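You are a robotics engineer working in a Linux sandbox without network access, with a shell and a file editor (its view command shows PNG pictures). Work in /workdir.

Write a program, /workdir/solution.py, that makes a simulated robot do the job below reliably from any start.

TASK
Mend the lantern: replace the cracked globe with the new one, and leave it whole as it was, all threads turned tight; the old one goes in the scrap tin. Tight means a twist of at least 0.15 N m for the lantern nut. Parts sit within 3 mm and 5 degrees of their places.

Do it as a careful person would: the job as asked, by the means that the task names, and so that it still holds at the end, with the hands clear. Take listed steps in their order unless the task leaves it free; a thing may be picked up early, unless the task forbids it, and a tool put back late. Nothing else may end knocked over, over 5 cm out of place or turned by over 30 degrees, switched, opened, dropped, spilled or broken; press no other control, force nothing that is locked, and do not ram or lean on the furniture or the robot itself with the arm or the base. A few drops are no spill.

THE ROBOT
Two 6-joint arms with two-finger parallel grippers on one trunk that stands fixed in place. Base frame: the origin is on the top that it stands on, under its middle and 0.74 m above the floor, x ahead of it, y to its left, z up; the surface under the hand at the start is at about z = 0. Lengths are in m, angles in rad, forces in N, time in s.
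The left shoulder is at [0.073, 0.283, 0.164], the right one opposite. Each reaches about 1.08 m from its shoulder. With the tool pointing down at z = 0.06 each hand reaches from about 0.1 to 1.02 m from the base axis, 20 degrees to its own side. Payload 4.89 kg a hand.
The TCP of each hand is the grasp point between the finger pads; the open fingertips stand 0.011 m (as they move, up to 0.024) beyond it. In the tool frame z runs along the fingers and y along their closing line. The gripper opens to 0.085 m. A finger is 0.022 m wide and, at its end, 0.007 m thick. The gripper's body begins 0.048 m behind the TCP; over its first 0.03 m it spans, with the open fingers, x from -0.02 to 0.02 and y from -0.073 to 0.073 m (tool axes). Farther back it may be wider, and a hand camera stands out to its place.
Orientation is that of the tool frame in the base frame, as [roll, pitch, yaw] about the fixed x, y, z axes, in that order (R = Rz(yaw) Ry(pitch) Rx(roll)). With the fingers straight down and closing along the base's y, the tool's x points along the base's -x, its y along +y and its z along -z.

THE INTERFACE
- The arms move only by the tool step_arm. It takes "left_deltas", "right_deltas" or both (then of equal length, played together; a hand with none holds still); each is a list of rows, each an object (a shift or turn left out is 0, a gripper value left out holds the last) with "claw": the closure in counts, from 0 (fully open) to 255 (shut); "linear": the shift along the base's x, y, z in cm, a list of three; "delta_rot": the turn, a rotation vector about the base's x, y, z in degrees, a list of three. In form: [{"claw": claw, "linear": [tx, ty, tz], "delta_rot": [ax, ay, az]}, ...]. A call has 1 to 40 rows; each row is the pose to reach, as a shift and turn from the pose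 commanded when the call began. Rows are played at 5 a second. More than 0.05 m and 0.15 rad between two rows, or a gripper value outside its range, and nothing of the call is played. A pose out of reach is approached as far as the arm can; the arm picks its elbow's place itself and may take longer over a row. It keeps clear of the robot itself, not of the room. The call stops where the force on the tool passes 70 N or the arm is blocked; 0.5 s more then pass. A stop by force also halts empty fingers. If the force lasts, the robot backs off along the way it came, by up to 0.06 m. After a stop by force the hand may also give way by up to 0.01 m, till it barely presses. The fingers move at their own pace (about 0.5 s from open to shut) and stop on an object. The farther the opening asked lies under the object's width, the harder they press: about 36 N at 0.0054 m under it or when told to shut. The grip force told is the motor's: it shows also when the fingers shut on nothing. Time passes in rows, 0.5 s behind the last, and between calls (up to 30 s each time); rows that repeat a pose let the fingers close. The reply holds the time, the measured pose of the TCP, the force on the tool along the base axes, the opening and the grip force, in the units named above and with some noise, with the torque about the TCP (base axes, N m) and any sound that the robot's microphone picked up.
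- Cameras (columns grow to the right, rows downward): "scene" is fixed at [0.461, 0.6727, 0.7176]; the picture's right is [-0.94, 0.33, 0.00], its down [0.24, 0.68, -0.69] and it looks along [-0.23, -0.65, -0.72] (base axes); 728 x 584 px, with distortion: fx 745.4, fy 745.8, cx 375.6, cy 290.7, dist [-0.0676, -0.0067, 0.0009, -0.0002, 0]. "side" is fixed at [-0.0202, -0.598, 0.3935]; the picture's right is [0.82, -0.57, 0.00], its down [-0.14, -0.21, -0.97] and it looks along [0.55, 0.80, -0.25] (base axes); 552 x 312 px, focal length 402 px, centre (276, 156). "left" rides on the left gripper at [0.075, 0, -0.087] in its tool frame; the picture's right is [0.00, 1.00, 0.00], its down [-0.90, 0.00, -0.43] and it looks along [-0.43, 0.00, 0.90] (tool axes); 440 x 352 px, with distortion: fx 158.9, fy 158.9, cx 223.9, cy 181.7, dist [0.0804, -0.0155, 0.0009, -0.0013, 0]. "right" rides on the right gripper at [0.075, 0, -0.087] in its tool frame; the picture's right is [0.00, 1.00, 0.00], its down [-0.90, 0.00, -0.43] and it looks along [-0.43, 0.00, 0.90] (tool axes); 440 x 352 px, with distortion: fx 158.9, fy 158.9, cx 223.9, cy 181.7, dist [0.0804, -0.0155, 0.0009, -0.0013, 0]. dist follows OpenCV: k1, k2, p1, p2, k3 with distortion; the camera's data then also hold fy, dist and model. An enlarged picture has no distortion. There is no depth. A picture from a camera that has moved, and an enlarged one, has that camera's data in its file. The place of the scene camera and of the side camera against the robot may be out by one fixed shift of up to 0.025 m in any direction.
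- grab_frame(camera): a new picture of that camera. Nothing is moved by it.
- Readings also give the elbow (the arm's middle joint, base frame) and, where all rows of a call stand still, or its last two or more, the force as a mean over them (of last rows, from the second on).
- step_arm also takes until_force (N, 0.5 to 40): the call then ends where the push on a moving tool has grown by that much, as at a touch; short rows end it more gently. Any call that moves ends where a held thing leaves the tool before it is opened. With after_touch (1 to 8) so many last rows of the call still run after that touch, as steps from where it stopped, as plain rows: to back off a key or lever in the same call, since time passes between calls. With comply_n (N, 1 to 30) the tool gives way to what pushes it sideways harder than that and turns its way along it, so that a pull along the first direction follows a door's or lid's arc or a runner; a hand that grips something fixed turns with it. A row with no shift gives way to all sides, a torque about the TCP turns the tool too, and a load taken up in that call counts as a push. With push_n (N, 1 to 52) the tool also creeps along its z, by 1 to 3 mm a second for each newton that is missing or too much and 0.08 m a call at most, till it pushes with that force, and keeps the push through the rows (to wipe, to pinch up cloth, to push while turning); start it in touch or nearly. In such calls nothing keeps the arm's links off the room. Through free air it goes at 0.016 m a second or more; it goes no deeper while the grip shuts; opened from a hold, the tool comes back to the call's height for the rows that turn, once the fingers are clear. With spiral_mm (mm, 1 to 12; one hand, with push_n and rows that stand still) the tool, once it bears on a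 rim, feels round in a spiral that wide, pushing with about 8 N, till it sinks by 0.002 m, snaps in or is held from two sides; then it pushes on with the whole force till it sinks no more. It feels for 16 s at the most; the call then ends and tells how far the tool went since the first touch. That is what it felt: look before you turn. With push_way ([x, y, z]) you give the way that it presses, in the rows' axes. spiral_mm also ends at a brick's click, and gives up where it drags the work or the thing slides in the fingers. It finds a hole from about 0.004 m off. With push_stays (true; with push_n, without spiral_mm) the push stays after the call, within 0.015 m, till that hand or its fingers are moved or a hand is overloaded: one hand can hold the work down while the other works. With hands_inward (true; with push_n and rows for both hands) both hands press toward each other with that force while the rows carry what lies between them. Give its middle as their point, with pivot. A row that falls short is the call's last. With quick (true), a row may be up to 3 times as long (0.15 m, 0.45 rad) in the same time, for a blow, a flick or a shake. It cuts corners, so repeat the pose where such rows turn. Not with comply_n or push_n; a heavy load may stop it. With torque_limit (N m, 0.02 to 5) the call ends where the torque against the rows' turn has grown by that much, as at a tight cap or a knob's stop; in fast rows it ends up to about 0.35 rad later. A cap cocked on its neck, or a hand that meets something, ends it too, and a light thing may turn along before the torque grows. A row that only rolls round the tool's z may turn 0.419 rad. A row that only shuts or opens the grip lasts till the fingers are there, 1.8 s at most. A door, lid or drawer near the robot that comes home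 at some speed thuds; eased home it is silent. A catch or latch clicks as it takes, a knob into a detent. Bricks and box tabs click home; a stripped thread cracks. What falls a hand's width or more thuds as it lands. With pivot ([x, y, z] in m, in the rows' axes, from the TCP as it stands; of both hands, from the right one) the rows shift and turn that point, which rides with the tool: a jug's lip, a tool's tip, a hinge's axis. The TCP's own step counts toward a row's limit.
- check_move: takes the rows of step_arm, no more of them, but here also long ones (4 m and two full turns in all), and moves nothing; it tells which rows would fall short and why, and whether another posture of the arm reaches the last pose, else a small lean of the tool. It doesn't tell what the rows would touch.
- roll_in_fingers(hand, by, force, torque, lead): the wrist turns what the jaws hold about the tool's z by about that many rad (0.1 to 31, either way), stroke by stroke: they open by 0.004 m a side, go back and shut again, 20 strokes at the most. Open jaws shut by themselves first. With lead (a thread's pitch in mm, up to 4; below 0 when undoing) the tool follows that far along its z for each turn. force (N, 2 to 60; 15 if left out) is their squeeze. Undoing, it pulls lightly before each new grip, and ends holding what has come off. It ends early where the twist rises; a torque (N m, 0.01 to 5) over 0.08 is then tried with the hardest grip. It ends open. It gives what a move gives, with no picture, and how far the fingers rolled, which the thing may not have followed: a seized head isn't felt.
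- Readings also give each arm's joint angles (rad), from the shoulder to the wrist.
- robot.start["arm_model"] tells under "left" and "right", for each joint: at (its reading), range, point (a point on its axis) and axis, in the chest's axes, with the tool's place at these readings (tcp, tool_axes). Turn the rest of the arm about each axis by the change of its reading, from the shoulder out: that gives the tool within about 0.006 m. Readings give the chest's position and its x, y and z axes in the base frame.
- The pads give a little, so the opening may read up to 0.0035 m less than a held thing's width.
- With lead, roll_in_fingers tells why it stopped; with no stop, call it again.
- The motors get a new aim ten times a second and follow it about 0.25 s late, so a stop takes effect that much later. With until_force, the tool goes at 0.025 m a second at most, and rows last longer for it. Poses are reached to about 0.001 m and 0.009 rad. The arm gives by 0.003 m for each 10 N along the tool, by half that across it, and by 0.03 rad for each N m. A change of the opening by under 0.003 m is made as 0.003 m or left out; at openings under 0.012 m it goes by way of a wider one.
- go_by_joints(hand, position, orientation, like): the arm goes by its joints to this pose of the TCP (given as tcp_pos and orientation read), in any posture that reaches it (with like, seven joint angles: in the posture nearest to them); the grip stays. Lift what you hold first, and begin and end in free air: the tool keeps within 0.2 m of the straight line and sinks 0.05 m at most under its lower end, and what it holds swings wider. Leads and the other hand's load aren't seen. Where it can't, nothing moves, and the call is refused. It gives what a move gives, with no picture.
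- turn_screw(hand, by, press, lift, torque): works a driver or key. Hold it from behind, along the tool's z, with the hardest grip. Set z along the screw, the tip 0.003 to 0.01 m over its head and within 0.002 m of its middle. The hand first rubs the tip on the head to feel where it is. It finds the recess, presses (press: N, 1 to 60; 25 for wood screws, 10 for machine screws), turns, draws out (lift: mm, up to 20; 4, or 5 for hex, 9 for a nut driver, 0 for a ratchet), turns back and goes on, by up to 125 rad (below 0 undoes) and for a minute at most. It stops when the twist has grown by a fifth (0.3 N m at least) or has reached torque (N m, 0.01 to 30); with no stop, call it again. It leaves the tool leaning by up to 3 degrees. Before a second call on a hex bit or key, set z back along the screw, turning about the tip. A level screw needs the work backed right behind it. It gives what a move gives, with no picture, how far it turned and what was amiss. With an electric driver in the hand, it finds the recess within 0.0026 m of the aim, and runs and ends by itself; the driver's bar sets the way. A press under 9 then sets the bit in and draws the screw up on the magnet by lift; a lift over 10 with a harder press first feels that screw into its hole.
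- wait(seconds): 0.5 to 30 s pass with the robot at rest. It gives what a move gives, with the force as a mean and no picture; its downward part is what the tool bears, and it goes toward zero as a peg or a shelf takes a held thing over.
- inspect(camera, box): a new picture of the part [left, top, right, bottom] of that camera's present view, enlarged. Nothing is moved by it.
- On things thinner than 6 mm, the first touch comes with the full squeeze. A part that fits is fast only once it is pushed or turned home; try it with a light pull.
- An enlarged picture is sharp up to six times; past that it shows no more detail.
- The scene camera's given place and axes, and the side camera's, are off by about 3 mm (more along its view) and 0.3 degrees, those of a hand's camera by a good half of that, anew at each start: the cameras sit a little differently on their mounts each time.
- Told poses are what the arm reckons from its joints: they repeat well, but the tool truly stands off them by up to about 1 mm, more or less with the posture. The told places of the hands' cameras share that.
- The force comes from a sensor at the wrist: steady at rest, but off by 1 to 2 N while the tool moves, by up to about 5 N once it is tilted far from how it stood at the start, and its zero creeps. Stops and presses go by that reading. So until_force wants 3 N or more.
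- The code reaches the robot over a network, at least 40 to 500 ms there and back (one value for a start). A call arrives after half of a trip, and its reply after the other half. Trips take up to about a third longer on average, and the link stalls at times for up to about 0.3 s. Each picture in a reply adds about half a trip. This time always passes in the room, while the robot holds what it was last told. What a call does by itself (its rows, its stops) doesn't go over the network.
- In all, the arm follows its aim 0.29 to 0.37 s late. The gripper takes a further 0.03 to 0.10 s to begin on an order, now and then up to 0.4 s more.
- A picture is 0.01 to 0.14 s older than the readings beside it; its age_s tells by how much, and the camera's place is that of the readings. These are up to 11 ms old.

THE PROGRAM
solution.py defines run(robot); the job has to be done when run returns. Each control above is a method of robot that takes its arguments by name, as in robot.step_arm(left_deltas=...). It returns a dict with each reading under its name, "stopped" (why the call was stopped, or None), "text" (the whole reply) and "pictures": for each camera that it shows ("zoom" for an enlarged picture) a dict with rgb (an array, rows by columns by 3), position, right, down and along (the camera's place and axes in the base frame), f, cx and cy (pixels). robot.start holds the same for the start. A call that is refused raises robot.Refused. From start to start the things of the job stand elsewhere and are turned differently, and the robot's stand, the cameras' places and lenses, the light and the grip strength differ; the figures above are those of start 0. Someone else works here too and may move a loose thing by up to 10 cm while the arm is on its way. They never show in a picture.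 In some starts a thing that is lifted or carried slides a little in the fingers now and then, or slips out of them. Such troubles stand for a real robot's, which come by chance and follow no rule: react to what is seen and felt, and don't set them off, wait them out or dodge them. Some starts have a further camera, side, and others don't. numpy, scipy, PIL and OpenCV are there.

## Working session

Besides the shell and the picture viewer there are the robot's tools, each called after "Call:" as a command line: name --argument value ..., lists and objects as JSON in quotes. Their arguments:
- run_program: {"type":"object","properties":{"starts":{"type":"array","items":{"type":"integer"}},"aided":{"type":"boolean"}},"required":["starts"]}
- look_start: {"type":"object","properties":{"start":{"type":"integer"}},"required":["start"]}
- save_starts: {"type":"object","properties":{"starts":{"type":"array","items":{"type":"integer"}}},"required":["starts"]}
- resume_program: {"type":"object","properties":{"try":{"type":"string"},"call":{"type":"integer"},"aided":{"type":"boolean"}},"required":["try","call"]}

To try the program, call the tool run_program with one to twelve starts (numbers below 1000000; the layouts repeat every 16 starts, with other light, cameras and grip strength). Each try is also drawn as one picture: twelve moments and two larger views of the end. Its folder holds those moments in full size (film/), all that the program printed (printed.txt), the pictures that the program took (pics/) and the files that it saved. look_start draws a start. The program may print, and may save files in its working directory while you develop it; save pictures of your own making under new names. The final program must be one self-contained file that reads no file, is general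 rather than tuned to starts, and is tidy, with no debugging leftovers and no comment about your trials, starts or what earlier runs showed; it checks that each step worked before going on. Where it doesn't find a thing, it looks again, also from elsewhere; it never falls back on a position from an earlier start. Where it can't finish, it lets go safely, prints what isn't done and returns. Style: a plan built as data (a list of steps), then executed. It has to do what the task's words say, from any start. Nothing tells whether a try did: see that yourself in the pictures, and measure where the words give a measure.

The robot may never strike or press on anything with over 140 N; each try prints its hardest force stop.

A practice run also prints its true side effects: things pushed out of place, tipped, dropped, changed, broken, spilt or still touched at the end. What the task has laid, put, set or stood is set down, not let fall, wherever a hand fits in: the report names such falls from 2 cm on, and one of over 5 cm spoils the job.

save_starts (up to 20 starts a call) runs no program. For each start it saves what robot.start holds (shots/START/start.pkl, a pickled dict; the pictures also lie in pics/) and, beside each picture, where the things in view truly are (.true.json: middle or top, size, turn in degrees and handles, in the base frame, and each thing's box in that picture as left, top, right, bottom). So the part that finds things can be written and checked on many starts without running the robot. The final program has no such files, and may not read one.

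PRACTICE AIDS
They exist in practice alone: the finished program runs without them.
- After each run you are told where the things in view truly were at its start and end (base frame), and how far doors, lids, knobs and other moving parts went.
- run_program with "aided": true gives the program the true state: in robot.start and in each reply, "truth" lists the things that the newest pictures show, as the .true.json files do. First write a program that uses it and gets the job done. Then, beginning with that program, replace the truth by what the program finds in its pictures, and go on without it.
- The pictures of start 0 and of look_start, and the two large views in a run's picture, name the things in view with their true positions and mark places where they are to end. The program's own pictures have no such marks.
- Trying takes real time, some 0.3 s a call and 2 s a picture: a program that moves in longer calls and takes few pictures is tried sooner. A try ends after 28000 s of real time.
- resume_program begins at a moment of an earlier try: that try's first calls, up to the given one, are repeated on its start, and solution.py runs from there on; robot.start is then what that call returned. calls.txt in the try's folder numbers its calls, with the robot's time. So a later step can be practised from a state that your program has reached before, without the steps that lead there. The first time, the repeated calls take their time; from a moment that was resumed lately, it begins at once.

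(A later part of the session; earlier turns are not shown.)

```bash
cd /workdir && awk '{n=substr($0,2,4)+0} n>=200 && n<=300' runs/011_start3/log.txt | grep -v -E "check every|picture"  | cut -c1-215 | grep -v -E "TRUE (cracked)" | grep -v -E "   arm 2  " | head -120
```

```text
[ 200  396.6]   parking_pose second nut -> ([0.2741 0.3266 0.0425] y30.0 t0.0) 
[ 201  401.5]    arm 21  [0.2749, 0.3264, 0.2554] yaw 29.8 F [0.2, -0.6, 0.3] Mz 0.0 w 0.0269 g 21.4  
[ 201  401.5]       TRUE lantern nut [0.276, 0.327, 0.232] yaw -128.0 tilt 1 [0.224, 0.24]
[ 202  401.5]   spot scrap tin . -> False ([0.3516 0.0166 0.037 ] y-14.1 t0.0) []
[ 202  401.5]   spot scrap tin . 0.1100 180 -> False ([0.3516 0.0166 0.037 ] y-14.1 t0.0) [0.12]
[ 202  401.5]   spot first nut . -> True ([0.3333 0.365  0.028 ] y-97.1 t0.0) [0.92, 0.91, 0.24]
[ 202  401.5]   spot new globe . -> False ([0.4581 0.3459 0.102 ] y-0.0 t0.0) [0.21, 0.2, 0.18]
[ 202  401.5]   spot new globe . 0.1100 180 -> False ([0.4581 0.3459 0.102 ] y-0.0 t0.0) [0.29, 0.28, 0.28]
[ 203  401.5]   check_grip -> True ([ 0.0019 -0.0004 -0.0153] y-22.6 t0.6)
[ 204  403.2]       TRUE lantern nut [0.274, 0.326, 0.232] yaw -127.0 tilt 0 [0.224, 0.24]
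[ 205  412.3]    arm 40 {'until_force': 4.0} [0.2726, 0.326, 0.0483] yaw 30.2 F [0.0, -0.5, 0.6] Mz 0.01 w 0.0269 g 21.5  
[ 205  412.3]       TRUE lantern nut [0.273, 0.326, 0.025] yaw -127.0 tilt 0 [0.017, 0.033]
[ 206  412.3]   check_grip -> False ([ 0.0021 -0.0004 -0.0153] y-22.3 t0.6)
[ 207  413.7]       TRUE lantern nut [0.273, 0.326, 0.025] yaw -128.0 tilt 1 [0.016, 0.033]
[ 208  414.8]       TRUE lantern nut [0.272, 0.327, 0.026] yaw -127.0 tilt 1 [0.017, 0.034]
[ 209  415.9]       TRUE lantern nut [0.274, 0.326, 0.024] yaw -127.0 tilt 0 [0.016, 0.033]
[ 211  418.7]    arm 10 {'until_force': 4.0} [0.2716, 0.3259, 0.0452] yaw 29.6 F [0.3, -0.6, 0.7] Mz 0.01 w 0.0269 g 21.8  
[ 211  418.7]       TRUE lantern nut [0.273, 0.326, 0.022] yaw -128.0 tilt 1 [0.014, 0.03]
[ 211  418.7] PRINT Trying to put the second nut aside: the second nut didn't come to rest at the right height.
[ 212  419.6]    arm 1  [0.2716, 0.3259, 0.0452] yaw 29.6 F [0.3, -0.6, 0.7] Mz 0.01 w 0.0269 g 21.3  
[ 213  423.3]    arm 15  [0.2715, 0.3262, 0.255] yaw 29.6 F [-0.3, -0.3, 0.2] Mz 0.0 w 0.0269 g 21.4  
[ 213  423.3]       TRUE lantern nut [0.273, 0.327, 0.232] yaw -128.0 tilt 1 [0.223, 0.24]
[ 214  423.3]   parking_pose second nut -> ([0.2741 0.3266 0.0425] y30.0 t0.0) 
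[ 215  424.6]       TRUE lantern nut [0.276, 0.327, 0.232] yaw -127.0 tilt 0 [0.224, 0.24]
[ 216  424.6]   spot scrap tin . -> False ([0.3516 0.0166 0.037 ] y-14.1 t0.0) []
[ 216  424.6]   spot scrap tin . 0.1100 180 -> False ([0.3516 0.0166 0.037 ] y-14.1 t0.0) []
[ 216  424.6]   spot first nut . -> True ([0.3334 0.3651 0.028 ] y-96.8 t0.0) [0.92, 0.91, 0.88]
[ 216  424.6]   spot new globe . -> False ([0.4581 0.3459 0.102 ] y-0.0 t0.0) [0.2, 0.18, 0.14]
[ 216  424.6]   spot new globe . 0.1100 180 -> False ([0.4581 0.3459 0.102 ] y-0.0 t0.0) [0.31, 0.28, 0.27]
[ 217  424.6]   check_grip -> False ([ 0.0021 -0.0001 -0.0153] y-22.4 t0.6)
[ 218  426.2]       TRUE lantern nut [0.272, 0.327, 0.232] yaw -127.0 tilt 0 [0.224, 0.24]
[ 219  435.4]    arm 40 {'until_force': 4.0} [0.2729, 0.3257, 0.0486] yaw 30.1 F [-0.6, -0.1, -0.1] Mz 0.01 w 0.0269 g 21.4  
[ 219  435.4]       TRUE lantern nut [0.274, 0.326, 0.025] yaw -127.0 tilt 1 [0.017, 0.033]
[ 220  435.4]   check_grip -> False ([ 0.0019 -0.0001 -0.0153] y-22.3 t0.6)
[ 222  437.8]       TRUE lantern nut [0.273, 0.327, 0.025] yaw -127.0 tilt 0 [0.017, 0.033]
[ 225  441.7]    arm 10 {'until_force': 4.0} [0.2729, 0.3259, 0.0444] yaw 30.1 F [0.0, 0.4, 0.5] Mz 0.01 w 0.0269 g 21.5  
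[ 225  441.7]       TRUE lantern nut [0.274, 0.326, 0.021] yaw -127.0 tilt 1 [0.013, 0.029]
[ 225  441.7] PRINT Trying to put the second nut aside: the second nut didn't come to rest at the right height.
[ 226  442.6]    arm 1  [0.2729, 0.326, 0.0445] yaw 30.1 F [0.1, 0.5, 0.8] Mz 0.0 w 0.0269 g 21.8  
[ 227  446.5]    arm 16  [0.2725, 0.3262, 0.2552] yaw 30.1 F [0.1, 1.0, -0.1] Mz -0.01 w 0.0269 g 21.3  
[ 227  446.5]       TRUE lantern nut [0.274, 0.326, 0.232] yaw -127.0 tilt 1 [0.224, 0.24]
[ 228  446.5]   parking_pose second nut -> ([0.2741 0.3266 0.0425] y30.0 t0.0) 
[ 229  446.5]   spot scrap tin . -> False ([0.3516 0.0166 0.037 ] y-14.1 t0.0) []
[ 229  446.5]   spot scrap tin . 0.1100 180 -> False ([0.3516 0.0166 0.037 ] y-14.1 t0.0) [0.14, 0.11, 0.1]
[ 229  446.5]   spot first nut . -> True ([0.3333 0.3649 0.028 ] y-96.7 t0.0) [0.92, 0.91, 0.27]
[ 229  446.5]   spot new globe . -> False ([0.4581 0.3459 0.102 ] y-0.0 t0.0) [0.15, 0.15, 0.14]
[ 229  446.5]   spot new globe . 0.1100 180 -> False ([0.4581 0.3459 0.102 ] y-0.0 t0.0) [0.32, 0.31, 0.29]
[ 230  446.5]   check_grip -> False ([ 0.0019 -0.0004 -0.0153] y-22.4 t0.6)
[ 231  456.3]    arm 40 {'until_force': 4.0} [0.2729, 0.3259, 0.0483] yaw 30.1 F [-0.2, -0.1, 0.4] Mz 0.01 w 0.0269 g 21.7  
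[ 232  456.3]   check_grip -> False ([ 0.0019 -0.0002 -0.0153] y-22.2 t0.6)
[ 234  458.8]       TRUE lantern nut [0.273, 0.326, 0.025] yaw -127.0 tilt 1 [0.016, 0.033]
[ 235  459.9]       TRUE lantern nut [0.274, 0.326, 0.025] yaw -128.0 tilt 1 [0.016, 0.033]
[ 236  461.8]    arm 10 {'until_force': 4.0} [0.2724, 0.3268, 0.0445] yaw 29.6 F [-0.3, 0.1, 0.3] Mz 0.01 w 0.0269 g 21.0  
[ 236  461.8]       TRUE lantern nut [0.274, 0.327, 0.021] yaw -128.0 tilt 1 [0.013, 0.029]
[ 236  461.8] PRINT Trying to put the second nut aside: the second nut didn't come to rest at the right height.
[ 237  462.7]    arm 1  [0.2724, 0.3268, 0.0445] yaw 29.6 F [-0.4, 0.4, 0.5] Mz 0.02 w 0.0269 g 21.4  
[ 238  466.6]    arm 16  [0.272, 0.3264, 0.2549] yaw 29.6 F [-0.2, 0.3, 0.3] Mz 0.0 w 0.0269 g 21.6  
[ 239  466.6]   parking_pose second nut -> ([0.2741 0.3266 0.0425] y30.0 t0.0) 
[ 240  467.7]       TRUE lantern nut [0.275, 0.327, 0.231] yaw -127.0 tilt 0 [0.223, 0.239]
[ 241  467.7]   spot scrap tin . -> False ([0.3516 0.0166 0.037 ] y-14.1 t0.0) []
[ 241  467.7]   spot scrap tin . 0.1100 180 -> False ([0.3516 0.0166 0.037 ] y-14.1 t0.0) []
[ 241  467.7]   spot first nut . -> True ([0.3333 0.365  0.028 ] y-96.9 t0.0) [0.93, 0.91, 0.89]
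[ 241  467.7]   spot new globe . -> False ([0.4581 0.3459 0.102 ] y-0.0 t0.0) [0.15, 0.15, 0.15]
[ 241  467.7]   spot new globe . 0.1100 180 -> False ([0.4581 0.3459 0.102 ] y-0.0 t0.0) [0.3, 0.29, 0.26]
[ 242  467.7]   check_grip -> False ([ 0.0017 -0.0002 -0.0153] y-22.4 t0.6)
[ 243  477.4]    arm 40 {'until_force': 4.0} [0.2728, 0.3258, 0.0483] yaw 30.1 F [0.3, 0.2, 0.7] Mz 0.01 w 0.0269 g 21.4  
[ 244  477.4]   check_grip -> False ([ 0.0023 -0.0002 -0.0153] y-22.3 t0.6)
[ 246  479.9]       TRUE lantern nut [0.273, 0.327, 0.025] yaw -127.0 tilt 1 [0.017, 0.034]
[ 249  483.8]    arm 10 {'until_force': 4.0} [0.2721, 0.3254, 0.0447] yaw 30.1 F [0.5, -0.1, 0.8] Mz 0.02 w 0.0269 g 21.6  
[ 249  483.8]       TRUE lantern nut [0.273, 0.326, 0.021] yaw -127.0 tilt 1 [0.013, 0.03]
[ 249  483.8] PRINT Trying to put the second nut aside: the second nut didn't come to rest at the right height.
[ 250  484.7]    arm 1  [0.2721, 0.3254, 0.0447] yaw 30.1 F [0.3, -0.1, 0.8] Mz 0.02 w 0.0269 g 21.6  
[ 251  488.6]    arm 16  [0.2716, 0.3254, 0.2555] yaw 30.1 F [-0.4, -0.6, -0.4] Mz 0.0 w 0.0269 g 21.8  
[ 251  488.6]       TRUE lantern nut [0.272, 0.326, 0.232] yaw -127.0 tilt 0 [0.224, 0.24]
[ 252  488.6]    check left hand would fall short: row 2 (row 2: the arm would meet the robot's body; short by 0.004 m and 0.0 rad; no clear posture reaches the last pose fr
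[ 253  488.6]   parking_pose second nut -> ([ 0.2541 -0.1134  0.0425] y30.0 t0.0) 
[ 254  492.6]    arm 16  [0.2542, -0.1139, 0.2546] yaw 30.1 F [-0.1, 0.3, 0.3] Mz 0.0 w 0.0269 g 21.4  
[ 254  492.6]       TRUE lantern nut [0.255, -0.113, 0.231] yaw -127.0 tilt 0 [0.223, 0.239]
[ 255  492.6]   spot scrap tin . -> True ([0.3491 0.0131 0.037 ] y-16.1 t0.0) [0.36, 0.33, 0.3]
[ 255  492.6]   spot first nut . -> False ([0.3333 0.365  0.028 ] y-96.9 t0.0) []
[ 255  492.6]   spot first nut . 0.1100 180 -> False ([0.3333 0.365  0.028 ] y-96.9 t0.0) []
[ 255  492.6]   spot new globe . -> False ([0.4581 0.3459 0.102 ] y-0.0 t0.0) []
[ 255  492.6]   spot new globe . 0.1100 180 -> False ([0.4581 0.3459 0.102 ] y-0.0 t0.0) []
[ 256  492.6]   check_grip -> False ([ 0.0026  0.0004 -0.0153] y-22.5 t0.6)
[ 257  494.2]       TRUE lantern nut [0.254, -0.114, 0.231] yaw -127.0 tilt 1 [0.223, 0.239]
[ 258  503.2]    arm 40 {'until_force': 4.0} [0.2517, -0.1142, 0.0484] yaw 30.1 F [0.1, -0.4, -0.4] Mz 0.02 w 0.0269 g 21.8  
[ 258  503.2]       TRUE lantern nut [0.253, -0.114, 0.025] yaw -127.0 tilt 1 [0.017, 0.033]
[ 259  503.2]   check_grip -> False ([ 0.0018 -0.0002 -0.0153] y-22.3 t0.6)
[ 260  504.6]       TRUE lantern nut [0.253, -0.115, 0.025] yaw -128.0 tilt 1 [0.017, 0.033]
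[ 261  505.7]       TRUE lantern nut [0.253, -0.113, 0.026] yaw -127.0 tilt 1 [0.018, 0.034]
[ 262  506.8]       TRUE lantern nut [0.253, -0.113, 0.024] yaw -127.0 tilt 1 [0.016, 0.033]
[ 263  508.6]    arm 10 {'until_force': 4.0} [0.2529, -0.114, 0.0434] yaw 30.1 F [-0.7, -0.1, 1.2] Mz 0.02 w 0.0269 g 21.9 stopped in row 6 (left hand): the force on the tool changed by as much as was asked; the c 
[ 263  508.6]       TRUE lantern nut [0.254, -0.114, 0.02] yaw -127.0 tilt 0 [0.012, 0.028]
[ 265  513.2]    arm 13 {'until_force': 4.0} [0.2524, -0.114, 0.0982] yaw 30.1 F [-0.3, 0.6, 0.2] Mz 0.0 w 0.0384 g 0.0  
[ 265  513.2]   set_down ([ 0.2541 -0.1134  0.028 ] y30.0 t0.0) 30.0000 -> None 
[ 266  513.2]   spot second nut . -> False ([ 0.2541 -0.1134  0.028 ] y7.8 t0.0) [0.11]
[ 266  513.2] PRINT Trying to put the second nut aside: the second nut isn't where it was put.
[ 267  514.2]    arm 1  [0.2524, -0.114, 0.0981] yaw 30.1 F [-0.3, 0.4, 0.2] Mz 0.01 w 0.0384 g 0.0  
[ 269  518.6]    arm 12  [0.2531, -0.1139, 0.255] yaw 30.1 F [0.7, 0.3, 0.3] Mz 0.0 w 0.0503 g 0.0  
[ 270  518.6]   roomy_pose second nut [ 0.2541 -0.1134  0.0425] -> ([ 0.2541 -0.1134  0.0425] y-75.0 t0.0) 
[ 271  522.8]    arm 17  [0.2539, -0.1132, 0.2551] yaw -75.0 F [0.8, 0.4, 0.6] Mz 0.01 w 0.0503 g 0.1  
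[ 272  525.2]    arm 9  [0.2539, -0.1134, 0.0972] yaw -75.0 F [0.0, -0.1, 0.5] Mz 0.01 w 0.0503 g 0.1  
[ 274  526.5]   spot second nut . -> True ([ 0.2543 -0.1135  0.028 ] y7.3 t0.0) [0.97, 0.97, 0.65]
[ 276  530.7]    arm 11 {'until_force': 4.0} [0.2546, -0.1133, 0.0418] yaw -75.0 F [0.2, -0.4, 1.1] Mz 0.02 w 0.0384 g 0.0  
[ 277  530.7]   spot second nut . 0.0060 -> True ([ 0.2545 -0.1134  0.028 ] y7.6 t0.0) [0.97, 0.97, 0.29]
[ 281  535.2]   centre_on second nut -75.0000 -> None ([ 0.2545 -0.1134  0.028 ] y7.6 t0.0)
[ 282  536.5]       TRUE lantern nut [0.253, -0.113, 0.02] yaw -127.0 tilt 0 [0.012, 0.028]
[ 283  536.5]   close_on second nut -> None ([-0.      0.0009 -0.0139] y82.5 t0.1)
[ 284  539.1]    arm 9 {'until_force': 4.0} [0.2532, -0.1132, 0.0565] yaw -75.0 F [0.4, -0.4, 0.2] Mz 0.0 w 0.0289 g 28.7  
[ 284  539.1]       TRUE lantern nut [0.253, -0.113, 0.035] yaw -127.0 tilt 0 [0.027, 0.043]
[ 285  542.8]    arm 15  [0.2538, -0.1133, 0.2548] yaw -75.0 F [0.3, -0.1, 0.3] Mz 0.01 w 0.0289 g 28.5  
[ 285  542.8]       TRUE lantern nut [0.254, -0.113, 0.233] yaw -127.0 tilt 0 [0.225, 0.241]
[ 286  542.8]    check left hand would fall short: row 2 (row 2: the arm would meet the robot's body; short by 0.004 m and 0.0 rad; no clear posture reaches the last pose fr
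[ 287  542.8]   parking_pose second nut -> ([ 0.4141 -0.1134  0.0425] y-60.0 t0.0) 
[ 288  545.0]    arm 7  [0.414, -0.1136, 0.2553] yaw -60.1 F [-0.2, -0.1, -0.7] Mz 0.0 w 0.0289 g 29.4  
[ 288  545.0]       TRUE lantern nut [0.414, -0.114, 0.233] yaw -113.0 tilt 0 [0.225, 0.241]
[ 289  545.0]   spot scrap tin . -> True ([0.3533 0.0135 0.037 ] y-13.9 t0.0) [0.47, 0.43, 0.42]
[ 289  545.0]   spot first nut . -> False ([0.3333 0.365  0.028 ] y-96.9 t0.0) []
[ 289  545.0]   spot first nut . 0.1100 180 -> False ([0.3333 0.365  0.028 ] y-96.9 t0.0) []
[ 289  545.0]   spot new globe . -> False ([0.4581 0.3459 0.102 ] y-0.0 t0.0) []
```

```bash
cd /workdir && awk '{n=substr($0,2,4)+0} n>=335 && n<=500' runs/011_start3/log.txt | grep -v -E "check every"  | cut -c1-200 | grep -v -E "   arm [0-9]+  \[" | grep -v "picture" | awk '{n=substr($0,2,4)+0} n<=362 || n>=398' | head -130; grep -E "^\[ *(266|342|343|349|496|486|48[0-9]) .*picture" runs/011_start3/log.txt; ls runs/011_start3/pics | head -5
```

```text
[ 338  626.4]   centre_on cracked globe -104.8622 -> None ([0.3901 0.211  0.142 ] y-104.9 t0.0)
[ 340  628.4]   close_on cracked globe -> None ([0.0003 0.0007 0.0071] y0.0 t0.3)
[ 341  631.2]    arm 10 {'until_force': 4.0} [0.3902, 0.2111, 0.1527] yaw -104.9 F [0.8, 0.2, -0.4] Mz 0.01 w 0.0541 g 17.1  
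[ 341  631.2]       TRUE cracked globe [0.39, 0.21, 0.115] yaw -102.0 tilt 0 [0.07, 0.16]
[ 342  633.5]       TRUE cracked globe [0.39, 0.21, 0.217] yaw -102.0 tilt 0 [0.172, 0.262]
[ 343  633.5]   roomy_pose cracked globe [0.3524 0.0151 0.099 ] -> ([0.3524 0.0151 0.099 ] y-45.0 t0.0) 
[ 344  633.5]   roomy_pose cracked globe [0.3524 0.0151 0.099 ] -> ([0.3524 0.0151 0.099 ] y-45.0 t0.0) 
[ 345  636.3]       TRUE cracked globe [0.371, -0.004, 0.218] yaw -42.0 tilt 0 [0.172, 0.263]
[ 346  636.3]   spot scrap tin . -> False ([0.3524 0.0151 0.037 ] y-13.9 t0.0) [0.32, 0.29, 0.27]
[ 347  638.8]       TRUE cracked globe [0.353, 0.017, 0.342] yaw 3.0 tilt 0 [0.296, 0.387]
[ 348  638.8]   spot scrap tin . 0.1300 180 -> True ([0.3513 0.0144 0.037 ] y-14.0 t0.0) [0.56, 0.54, 0.49]
[ 348  638.8]   search scrap tin -> None 
[ 349  638.8]       TRUE cracked globe [0.353, 0.016, 0.341] yaw 3.0 tilt 0 [0.296, 0.387]
[ 349  638.8]   roomy_pose cracked globe [0.3513 0.0144 0.099 ] -> ([0.3513 0.0144 0.099 ] y-45.0 t0.0) 
[ 350  638.8]   roomy_pose cracked globe [0.3513 0.0144 0.099 ] -> ([0.3513 0.0144 0.099 ] y-45.0 t0.0) 
[ 351  643.6]       TRUE cracked globe [0.37, -0.005, 0.217] yaw -41.0 tilt 1 [0.172, 0.262]
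[ 352  643.6]   spot scrap tin . -> False ([0.3513 0.0144 0.037 ] y-14.0 t0.0) [0.32, 0.31, 0.31]
[ 353  646.1]       TRUE cracked globe [0.352, 0.014, 0.343] yaw 3.0 tilt 0 [0.297, 0.388]
[ 354  646.1]   spot scrap tin . 0.1300 180 -> True ([0.3511 0.014  0.037 ] y-13.9 t0.0) [0.57, 0.5, 0.49]
[ 354  646.1]   search scrap tin -> None 
[ 355  646.1]   roomy_pose cracked globe [0.3511 0.014  0.099 ] -> ([0.3511 0.014  0.099 ] y-45.0 t0.0) 
[ 356  646.1]   roomy_pose cracked globe [0.3511 0.014  0.099 ] -> ([0.3511 0.014  0.099 ] y-45.0 t0.0) 
[ 357  650.8]       TRUE cracked globe [0.369, -0.005, 0.217] yaw -42.0 tilt 1 [0.172, 0.263]
[ 358  650.8]   spot scrap tin . -> False ([0.3511 0.014  0.037 ] y-13.9 t0.0) [0.3, 0.29, 0.29]
[ 360  653.2]   spot scrap tin . 0.1300 180 -> True ([0.3511 0.0143 0.037 ] y-13.9 t0.0) [0.59, 0.49, 0.47]
[ 360  653.2]   search scrap tin -> None 
[ 360  653.2] PRINT Trying to put the cracked globe in the tin: the scrap tin isn't where it seemed to be.
[ 361  656.1]       TRUE cracked globe [0.352, 0.014, 0.342] yaw 3.0 tilt 0 [0.297, 0.388]
[ 362  656.1]   roomy_pose cracked globe [0.3511 0.0143 0.099 ] -> ([0.3511 0.0143 0.099 ] y-45.0 t0.0) 
[ 398  697.6]   spot scrap tin . 0.1300 180 -> True ([0.3512 0.0142 0.037 ] y-14.0 t0.0) [0.58, 0.51, 0.48]
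[ 398  697.6]   search scrap tin -> None 
[ 398  697.6] PRINT Trying to put the cracked globe in the tin: the scrap tin isn't where it seemed to be.
[ 399  701.0]       TRUE cracked globe [0.356, 0.014, 0.342] yaw 3.0 tilt 0 [0.297, 0.387]
[ 400  701.0]   roomy_pose cracked globe [0.3512 0.0142 0.099 ] -> ([0.3512 0.0142 0.099 ] y-45.0 t0.0) 
[ 401  701.0]   roomy_pose cracked globe [0.3512 0.0142 0.099 ] -> ([0.3512 0.0142 0.099 ] y-45.0 t0.0) 
[ 402  703.5]       TRUE cracked globe [0.369, -0.004, 0.217] yaw -41.0 tilt 1 [0.171, 0.262]
[ 403  703.5]   spot scrap tin . -> True ([0.352  0.0131 0.037 ] y-13.9 t0.0) [0.36, 0.29, 0.28]
[ 404  703.5]   roomy_pose cracked globe [0.352  0.0131 0.099 ] -> ([0.352  0.0131 0.099 ] y-45.0 t0.0) 
[ 405  703.5]   check_grip -> False ([0.0015 0.0007 0.0071] y0.0 t0.3)
[ 406  705.3]       TRUE cracked globe [0.352, 0.013, 0.217] yaw -42.0 tilt 0 [0.172, 0.262]
[ 407  712.4]    arm 32 {'until_force': 4.0} [0.3502, 0.0139, 0.1039] yaw -45.2 F [-0.9, -0.1, 0.2] Mz 0.02 w 0.0541 g 18.4  
[ 407  712.4]       TRUE cracked globe [0.351, 0.013, 0.066] yaw -42.0 tilt 0 [0.021, 0.111]
[ 408  712.4]   check_grip -> False ([0.001  0.0005 0.0071] y0.0 t0.3)
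[ 410  715.1]       TRUE cracked globe [0.352, 0.013, 0.066] yaw -41.0 tilt 0 [0.021, 0.111]
[ 411  716.2]       TRUE cracked globe [0.352, 0.012, 0.066] yaw -41.0 tilt 0 [0.021, 0.111]
[ 412  717.3]       TRUE cracked globe [0.352, 0.014, 0.066] yaw -42.0 tilt 0 [0.021, 0.111]
[ 413  719.1]    arm 10 {'until_force': 4.0} [0.3508, 0.013, 0.0988] yaw -45.2 F [0.1, -0.4, 0.6] Mz 0.01 w 0.0541 g 17.8 stopped in row 6 (left hand): the force on the tool changed by as much as was 
[ 413  719.1]       TRUE cracked globe [0.351, 0.013, 0.061] yaw -42.0 tilt 0 [0.016, 0.106]
[ 415  723.9]    arm 12 {'until_force': 4.0} [0.351, 0.0134, 0.1543] yaw -45.2 F [0.4, 0.4, 0.4] Mz 0.01 w 0.0853 g 0.1  
[ 415  723.9]   set_down ([0.352  0.0131 0.106 ] y0.0 t0.0) -45.0000 -> None 
[ 416  723.9]   spot cracked globe . -> True ([0.3519 0.0134 0.106 ] y-45.2 t0.0) [0.62, 0.62, 0.31]
[ 416  723.9]   confirm cracked globe 0.0200 -> None 
[ 416  723.9] STEP seat the new globe cpu 44
[ 417  723.9]   roomy_pose new globe [0.4583 0.345  0.095 ] -> ([0.4583 0.345  0.095 ] y-75.0 t0.0) 
[ 422  733.1]   spot new globe . -> True ([0.458  0.3455 0.102 ] y-0.0 t0.0) [0.69, 0.28, 0.28]
[ 424  737.2]    arm 11 {'until_force': 4.0} [0.458, 0.3453, 0.0946] yaw -74.6 F [0.6, -0.5, 0.8] Mz 0.02 w 0.0853 g 0.0  
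[ 425  737.2]   spot new globe . 0.0060 -> True ([0.4579 0.3452 0.102 ] y-0.0 t0.0) [0.62, 0.62, 0.26]
[ 425  737.2]   centre_on new globe -75.0000 -> None ([0.4579 0.3452 0.102 ] y-0.0 t0.0)
[ 427  739.5]   close_on new globe -> None ([0.0001 0.0006 0.0074] y74.6 t0.0)
[ 428  742.5]    arm 11 {'until_force': 4.0} [0.4578, 0.3454, 0.1128] yaw -74.6 F [0.0, 0.4, -1.1] Mz 0.01 w 0.0541 g 17.6  
[ 428  742.5]       TRUE globe [0.458, 0.345, 0.075] yaw 139.0 tilt 0 [0.03, 0.12]
[ 429  745.4]       TRUE globe [0.458, 0.345, 0.218] yaw 139.0 tilt 0 [0.173, 0.263]
[ 430  747.5]       TRUE globe [0.382, 0.192, 0.217] yaw 109.0 tilt 0 [0.172, 0.263]
[ 431  747.5]   spot lantern . -> True ([0.3904 0.2108 0.    ] y-101.9 t0.0) [0.88, 0.5, 0.47]
[ 432  747.5]   check_grip -> False ([-0.0001  0.0006  0.0074] y74.6 t0.0)
[ 433  749.3]       TRUE globe [0.39, 0.211, 0.218] yaw 112.0 tilt 0 [0.172, 0.263]
[ 434  754.6]    arm 23 {'until_force': 4.0} [0.39, 0.2107, 0.149] yaw -101.9 F [0.2, 0.5, -0.6] Mz 0.04 w 0.0541 g 17.3  
[ 434  754.6]       TRUE globe [0.39, 0.21, 0.112] yaw 112.0 tilt 0 [0.066, 0.157]
[ 435  754.6]   check_grip -> False ([-0.0001  0.0005  0.0074] y74.6 t0.0)
[ 436  758.0]    arm 16 {'until_force': 4.0} [0.3902, 0.2101, 0.1346] yaw -101.9 F [0.3, -0.1, 1.6] Mz 0.02 w 0.0541 g 17.3 stopped in row 12 (left hand): the force on the tool changed by as much as w
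[ 436  758.0]       TRUE globe [0.39, 0.21, 0.097] yaw 112.0 tilt 0 [0.052, 0.142]
[ 438  762.4]    arm 12 {'until_force': 4.0} [0.3897, 0.2102, 0.1894] yaw -101.9 F [0.9, 0.0, 0.2] Mz 0.01 w 0.0853 g 0.1  
[ 438  762.4]   set_down ([0.3904 0.2108 0.142 ] y-101.9 t0.0) -101.8506 0.0100 -> None 
[ 439  762.4]   spot new globe . -> True ([0.3906 0.21   0.142 ] y-27.3 t0.0) [0.63, 0.63, 0.31]
[ 439  762.4]   confirm new globe 0.0030 -> None 
[ 439  762.4] STEP put the hood back cpu 45
[ 440  762.4]   roomy_pose hood [0.2745 0.2871 0.0635] -> ([0.2745 0.2871 0.0635] y-0.1 t0.0) 
[ 445  772.0]   spot hood . -> True ([0.2741 0.287  0.016 ] y-90.2 t0.0) [0.88, 0.88, 0.88]
[ 447  775.9]    arm 10 {'until_force': 4.0} [0.2742, 0.2873, 0.0637] yaw -0.1 F [0.4, -0.2, -0.2] Mz 0.01 w 0.0564 g 0.0  
[ 448  775.9]   spot hood . 0.0060 -> True ([0.2744 0.2868 0.016 ] y-90.2 t0.0) [0.77, 0.76, 0.18]
[ 452  780.5]   centre_on hood -0.1727 -> None ([0.2744 0.2868 0.016 ] y-90.2 t0.0)
[ 453  782.0]       TRUE lantern hood [0.274, 0.286, 0.038] yaw -90.0 tilt 0 [0.012, 0.064]
[ 454  782.0]   close_on hood -> None ([ 0.      0.0003 -0.0475] y-90.1 t0.4)
[ 455  785.5]    arm 14 {'until_force': 4.0} [0.2746, 0.2869, 0.0879] yaw -0.1 F [0.2, 0.3, -0.2] Mz 0.0 w 0.0377 g 32.3  
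[ 455  785.5]       TRUE lantern hood [0.274, 0.287, 0.062] yaw -90.0 tilt 0 [0.036, 0.088]
[ 456  788.8]       TRUE lantern hood [0.274, 0.287, 0.229] yaw -90.0 tilt 0 [0.203, 0.255]
[ 457  790.9]       TRUE lantern hood [0.415, 0.206, 0.229] yaw -102.0 tilt 0 [0.202, 0.255]
[ 458  790.9]   spot lantern . -> True ([0.3902 0.2106 0.    ] y-102.0 t0.0) [0.57, 0.29, 0.26]
[ 459  790.9]   check_grip -> False ([ 0.0009  0.0004 -0.0475] y-89.9 t0.4)
[ 461  795.3]    arm 9 {'until_force': 4.0} [0.3896, 0.2105, 0.2164] yaw -11.8 F [0.9, 0.1, 0.0] Mz 0.03 w 0.0377 g 32.9  
[ 461  795.3]       TRUE lantern hood [0.389, 0.211, 0.191] yaw -102.0 tilt 0 [0.165, 0.217]
[ 462  795.3]   check_grip -> False ([ 0.0001  0.0006 -0.0475] y-90.0 t0.4)
[ 464  798.0]       TRUE lantern hood [0.39, 0.21, 0.191] yaw -102.0 tilt 0 [0.165, 0.217]
[ 467  804.2]    arm 21 {'until_force': 4.0} [0.3907, 0.2108, 0.1951] yaw -11.7 F [0.2, 0.1, 1.3] Mz 0.01 w 0.0377 g 32.4 stopped in row 17 (left hand): the force on the tool changed by as much as was
[ 469  808.6]    arm 12 {'until_force': 4.0} [0.3895, 0.2102, 0.2501] yaw -11.7 F [0.0, 0.7, 1.2] Mz 0.01 w 0.0561 g 0.0  
[ 469  808.6]   set_down ([0.3902 0.2106 0.1476] y-102.0 t0.0) -11.9793 0.0165 -> None 
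[ 470  808.6]   spot hood . -> True ([0.3904 0.2113 0.1476] y-101.8 t0.0) [0.63, 0.63, 0.63]
[ 470  808.6]   confirm hood 0.0030 -> None 
[ 470  808.6] STEP set the first nut on its rod cpu 46
[ 471  808.6]   roomy_pose first nut [0.3333 0.365  0.0425] -> ([0.3333 0.365  0.0425] y-45.0 t0.0) 
[ 476  815.8]   spot first nut . -> True ([0.3342 0.3651 0.028 ] y-96.9 t0.0) [0.96, 0.96, 0.96]
[ 478  819.7]    arm 10 {'until_force': 4.0} [0.3344, 0.3652, 0.0431] yaw -44.8 F [0.1, 0.1, 0.7] Mz 0.02 w 0.0381 g 0.2  
[ 479  819.7]   spot first nut . 0.0060 -> True ([0.3339 0.365  0.028 ] y-97.0 t0.0) [0.97, 0.96, 0.67]
[ 480  821.0]   centre_on first nut -45.0000 -> None ([0.3339 0.365  0.028 ] y-97.0 t0.0)
[ 481  822.4]       TRUE lantern nut [0.334, 0.366, 0.02] yaw -53.0 tilt 1 [0.012, 0.028]
[ 482  822.4]   close_on first nut -> None ([-0.0002  0.001  -0.014 ] y-52.4 t0.1)
[ 483  824.9]    arm 9 {'until_force': 4.0} [0.3336, 0.3648, 0.0566] yaw -45.1 F [0.5, 0.6, -0.4] Mz 0.0 w 0.0289 g 29.1  
[ 483  824.9]       TRUE lantern nut [0.333, 0.365, 0.035] yaw -53.0 tilt 1 [0.027, 0.043]
[ 484  828.6]       TRUE lantern nut [0.333, 0.365, 0.233] yaw -53.0 tilt 1 [0.225, 0.241]
[ 485  831.4]       TRUE lantern nut [0.376, 0.139, 0.233] yaw -109.0 tilt 1 [0.225, 0.241]
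[ 486  831.4]   spot lantern . -> True ([0.3903 0.2114 0.    ] y-101.6 t0.0) [0.65, 0.23, 0.22]
[ 487  832.9]       TRUE lantern nut [0.38, 0.165, 0.207] yaw -109.0 tilt 1 [0.199, 0.215]
[ 488  832.9]   spot rod . 0.0025 -> True ([0.3807 0.1637 0.16  ] y0.0 t0.0) [0.81, 0.81, 0.81]
[ 489  832.9]   check_grip -> False ([-0.0008  0.0004 -0.014 ] y-52.8 t0.1)
[ 490  835.7]    arm 8 {'until_force': 4.0} [0.3803, 0.1631, 0.1947] yaw -101.5 F [0.5, 0.5, -0.9] Mz 0.02 w 0.0289 g 28.4  
[ 490  835.7]       TRUE lantern nut [0.38, 0.164, 0.173] yaw -109.0 tilt 1 [0.165, 0.181]
[ 491  835.7]   check_grip -> False ([-0.0005  0.0004 -0.014 ] y-53.9 t0.1)
[ 492  837.9]    arm 14 {'until_force': 4.0} [0.3805, 0.1628, 0.1887] yaw -101.5 F [0.0, 0.4, 0.3] Mz 0.03 w 0.0289 g 29.1 stopped in row 7 (left hand): the force on the tool changed by as much as was
[ 492  837.9]       TRUE lantern nut [0.381, 0.163, 0.167] yaw -109.0 tilt 0 [0.159, 0.175]
[ 493  854.4]    arm 2 {'push_n': 8, 'spiral_mm': 3} [0.3728, 0.154, 0.179] yaw -102.0 F [-8.5, -3.8, 8.9] Mz 0.02 w 0.0269 g 22.4  ['the left tool went since the first touch: [-0.0071, -0.0087, -0.00
[ 493  854.4]       TRUE lantern tank [0.391, 0.195, 0.086] yaw -113.0 tilt 0 [0.012, 0.16]
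[ 493  854.4]       TRUE globe [0.391, 0.194, 0.097] yaw 100.0 tilt 0 [0.052, 0.142]
[ 493  854.4]       TRUE lantern hood [0.391, 0.195, 0.17] yaw -113.0 tilt 0 [0.144, 0.196]
[ 493  854.4]       TRUE lantern nut [0.372, 0.151, 0.161] yaw -125.0 tilt 0 [0.153, 0.17]
[ 493  854.4]       TRUE cracked globe [0.352, 0.013, 0.061] yaw -42.0 tilt 0 [0.016, 0.106]
[ 493  854.4]       TRUE scrap tin [0.353, 0.014, 0.025] yaw -14.0 tilt 0 [0.012, 0.037]
[ 495  859.2]    arm 12 {'until_force': 4.0} [0.3741, 0.1552, 0.2306] yaw -102.0 F [0.4, 0.1, 1.2] Mz 0.01 w 0.0381 g 0.1  
[ 495  859.2]   set_down ([0.3807 0.1637 0.1695] y0.0 t0.0) -101.6005 0.0065 -> None 
[ 496  859.2]   spot first nut . -> True ([0.3726 0.1514 0.1695] y-140.0 t0.0) [0.95, 0.25, 0.15]
[ 496  859.2] PRINT Trying to set the first nut on its rod: the first nut doesn't sit right.
[ 266  513.2]    picture 56 [184, 151, 262, 214]
[ 482  822.4]    picture 112 [185, 182, 260, 242]
[ 486  831.4]    picture 113 [138, 38, 306, 173]
[ 488  832.9]    picture 114 [186, 151, 261, 211]
[ 489  832.9]    picture 115 [181, 177, 267, 245]
[ 496  859.2]    picture 117 [185, 141, 270, 209]
000_left.json
000_left.png
000_right.json
000_right.png
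000_scene.json
```

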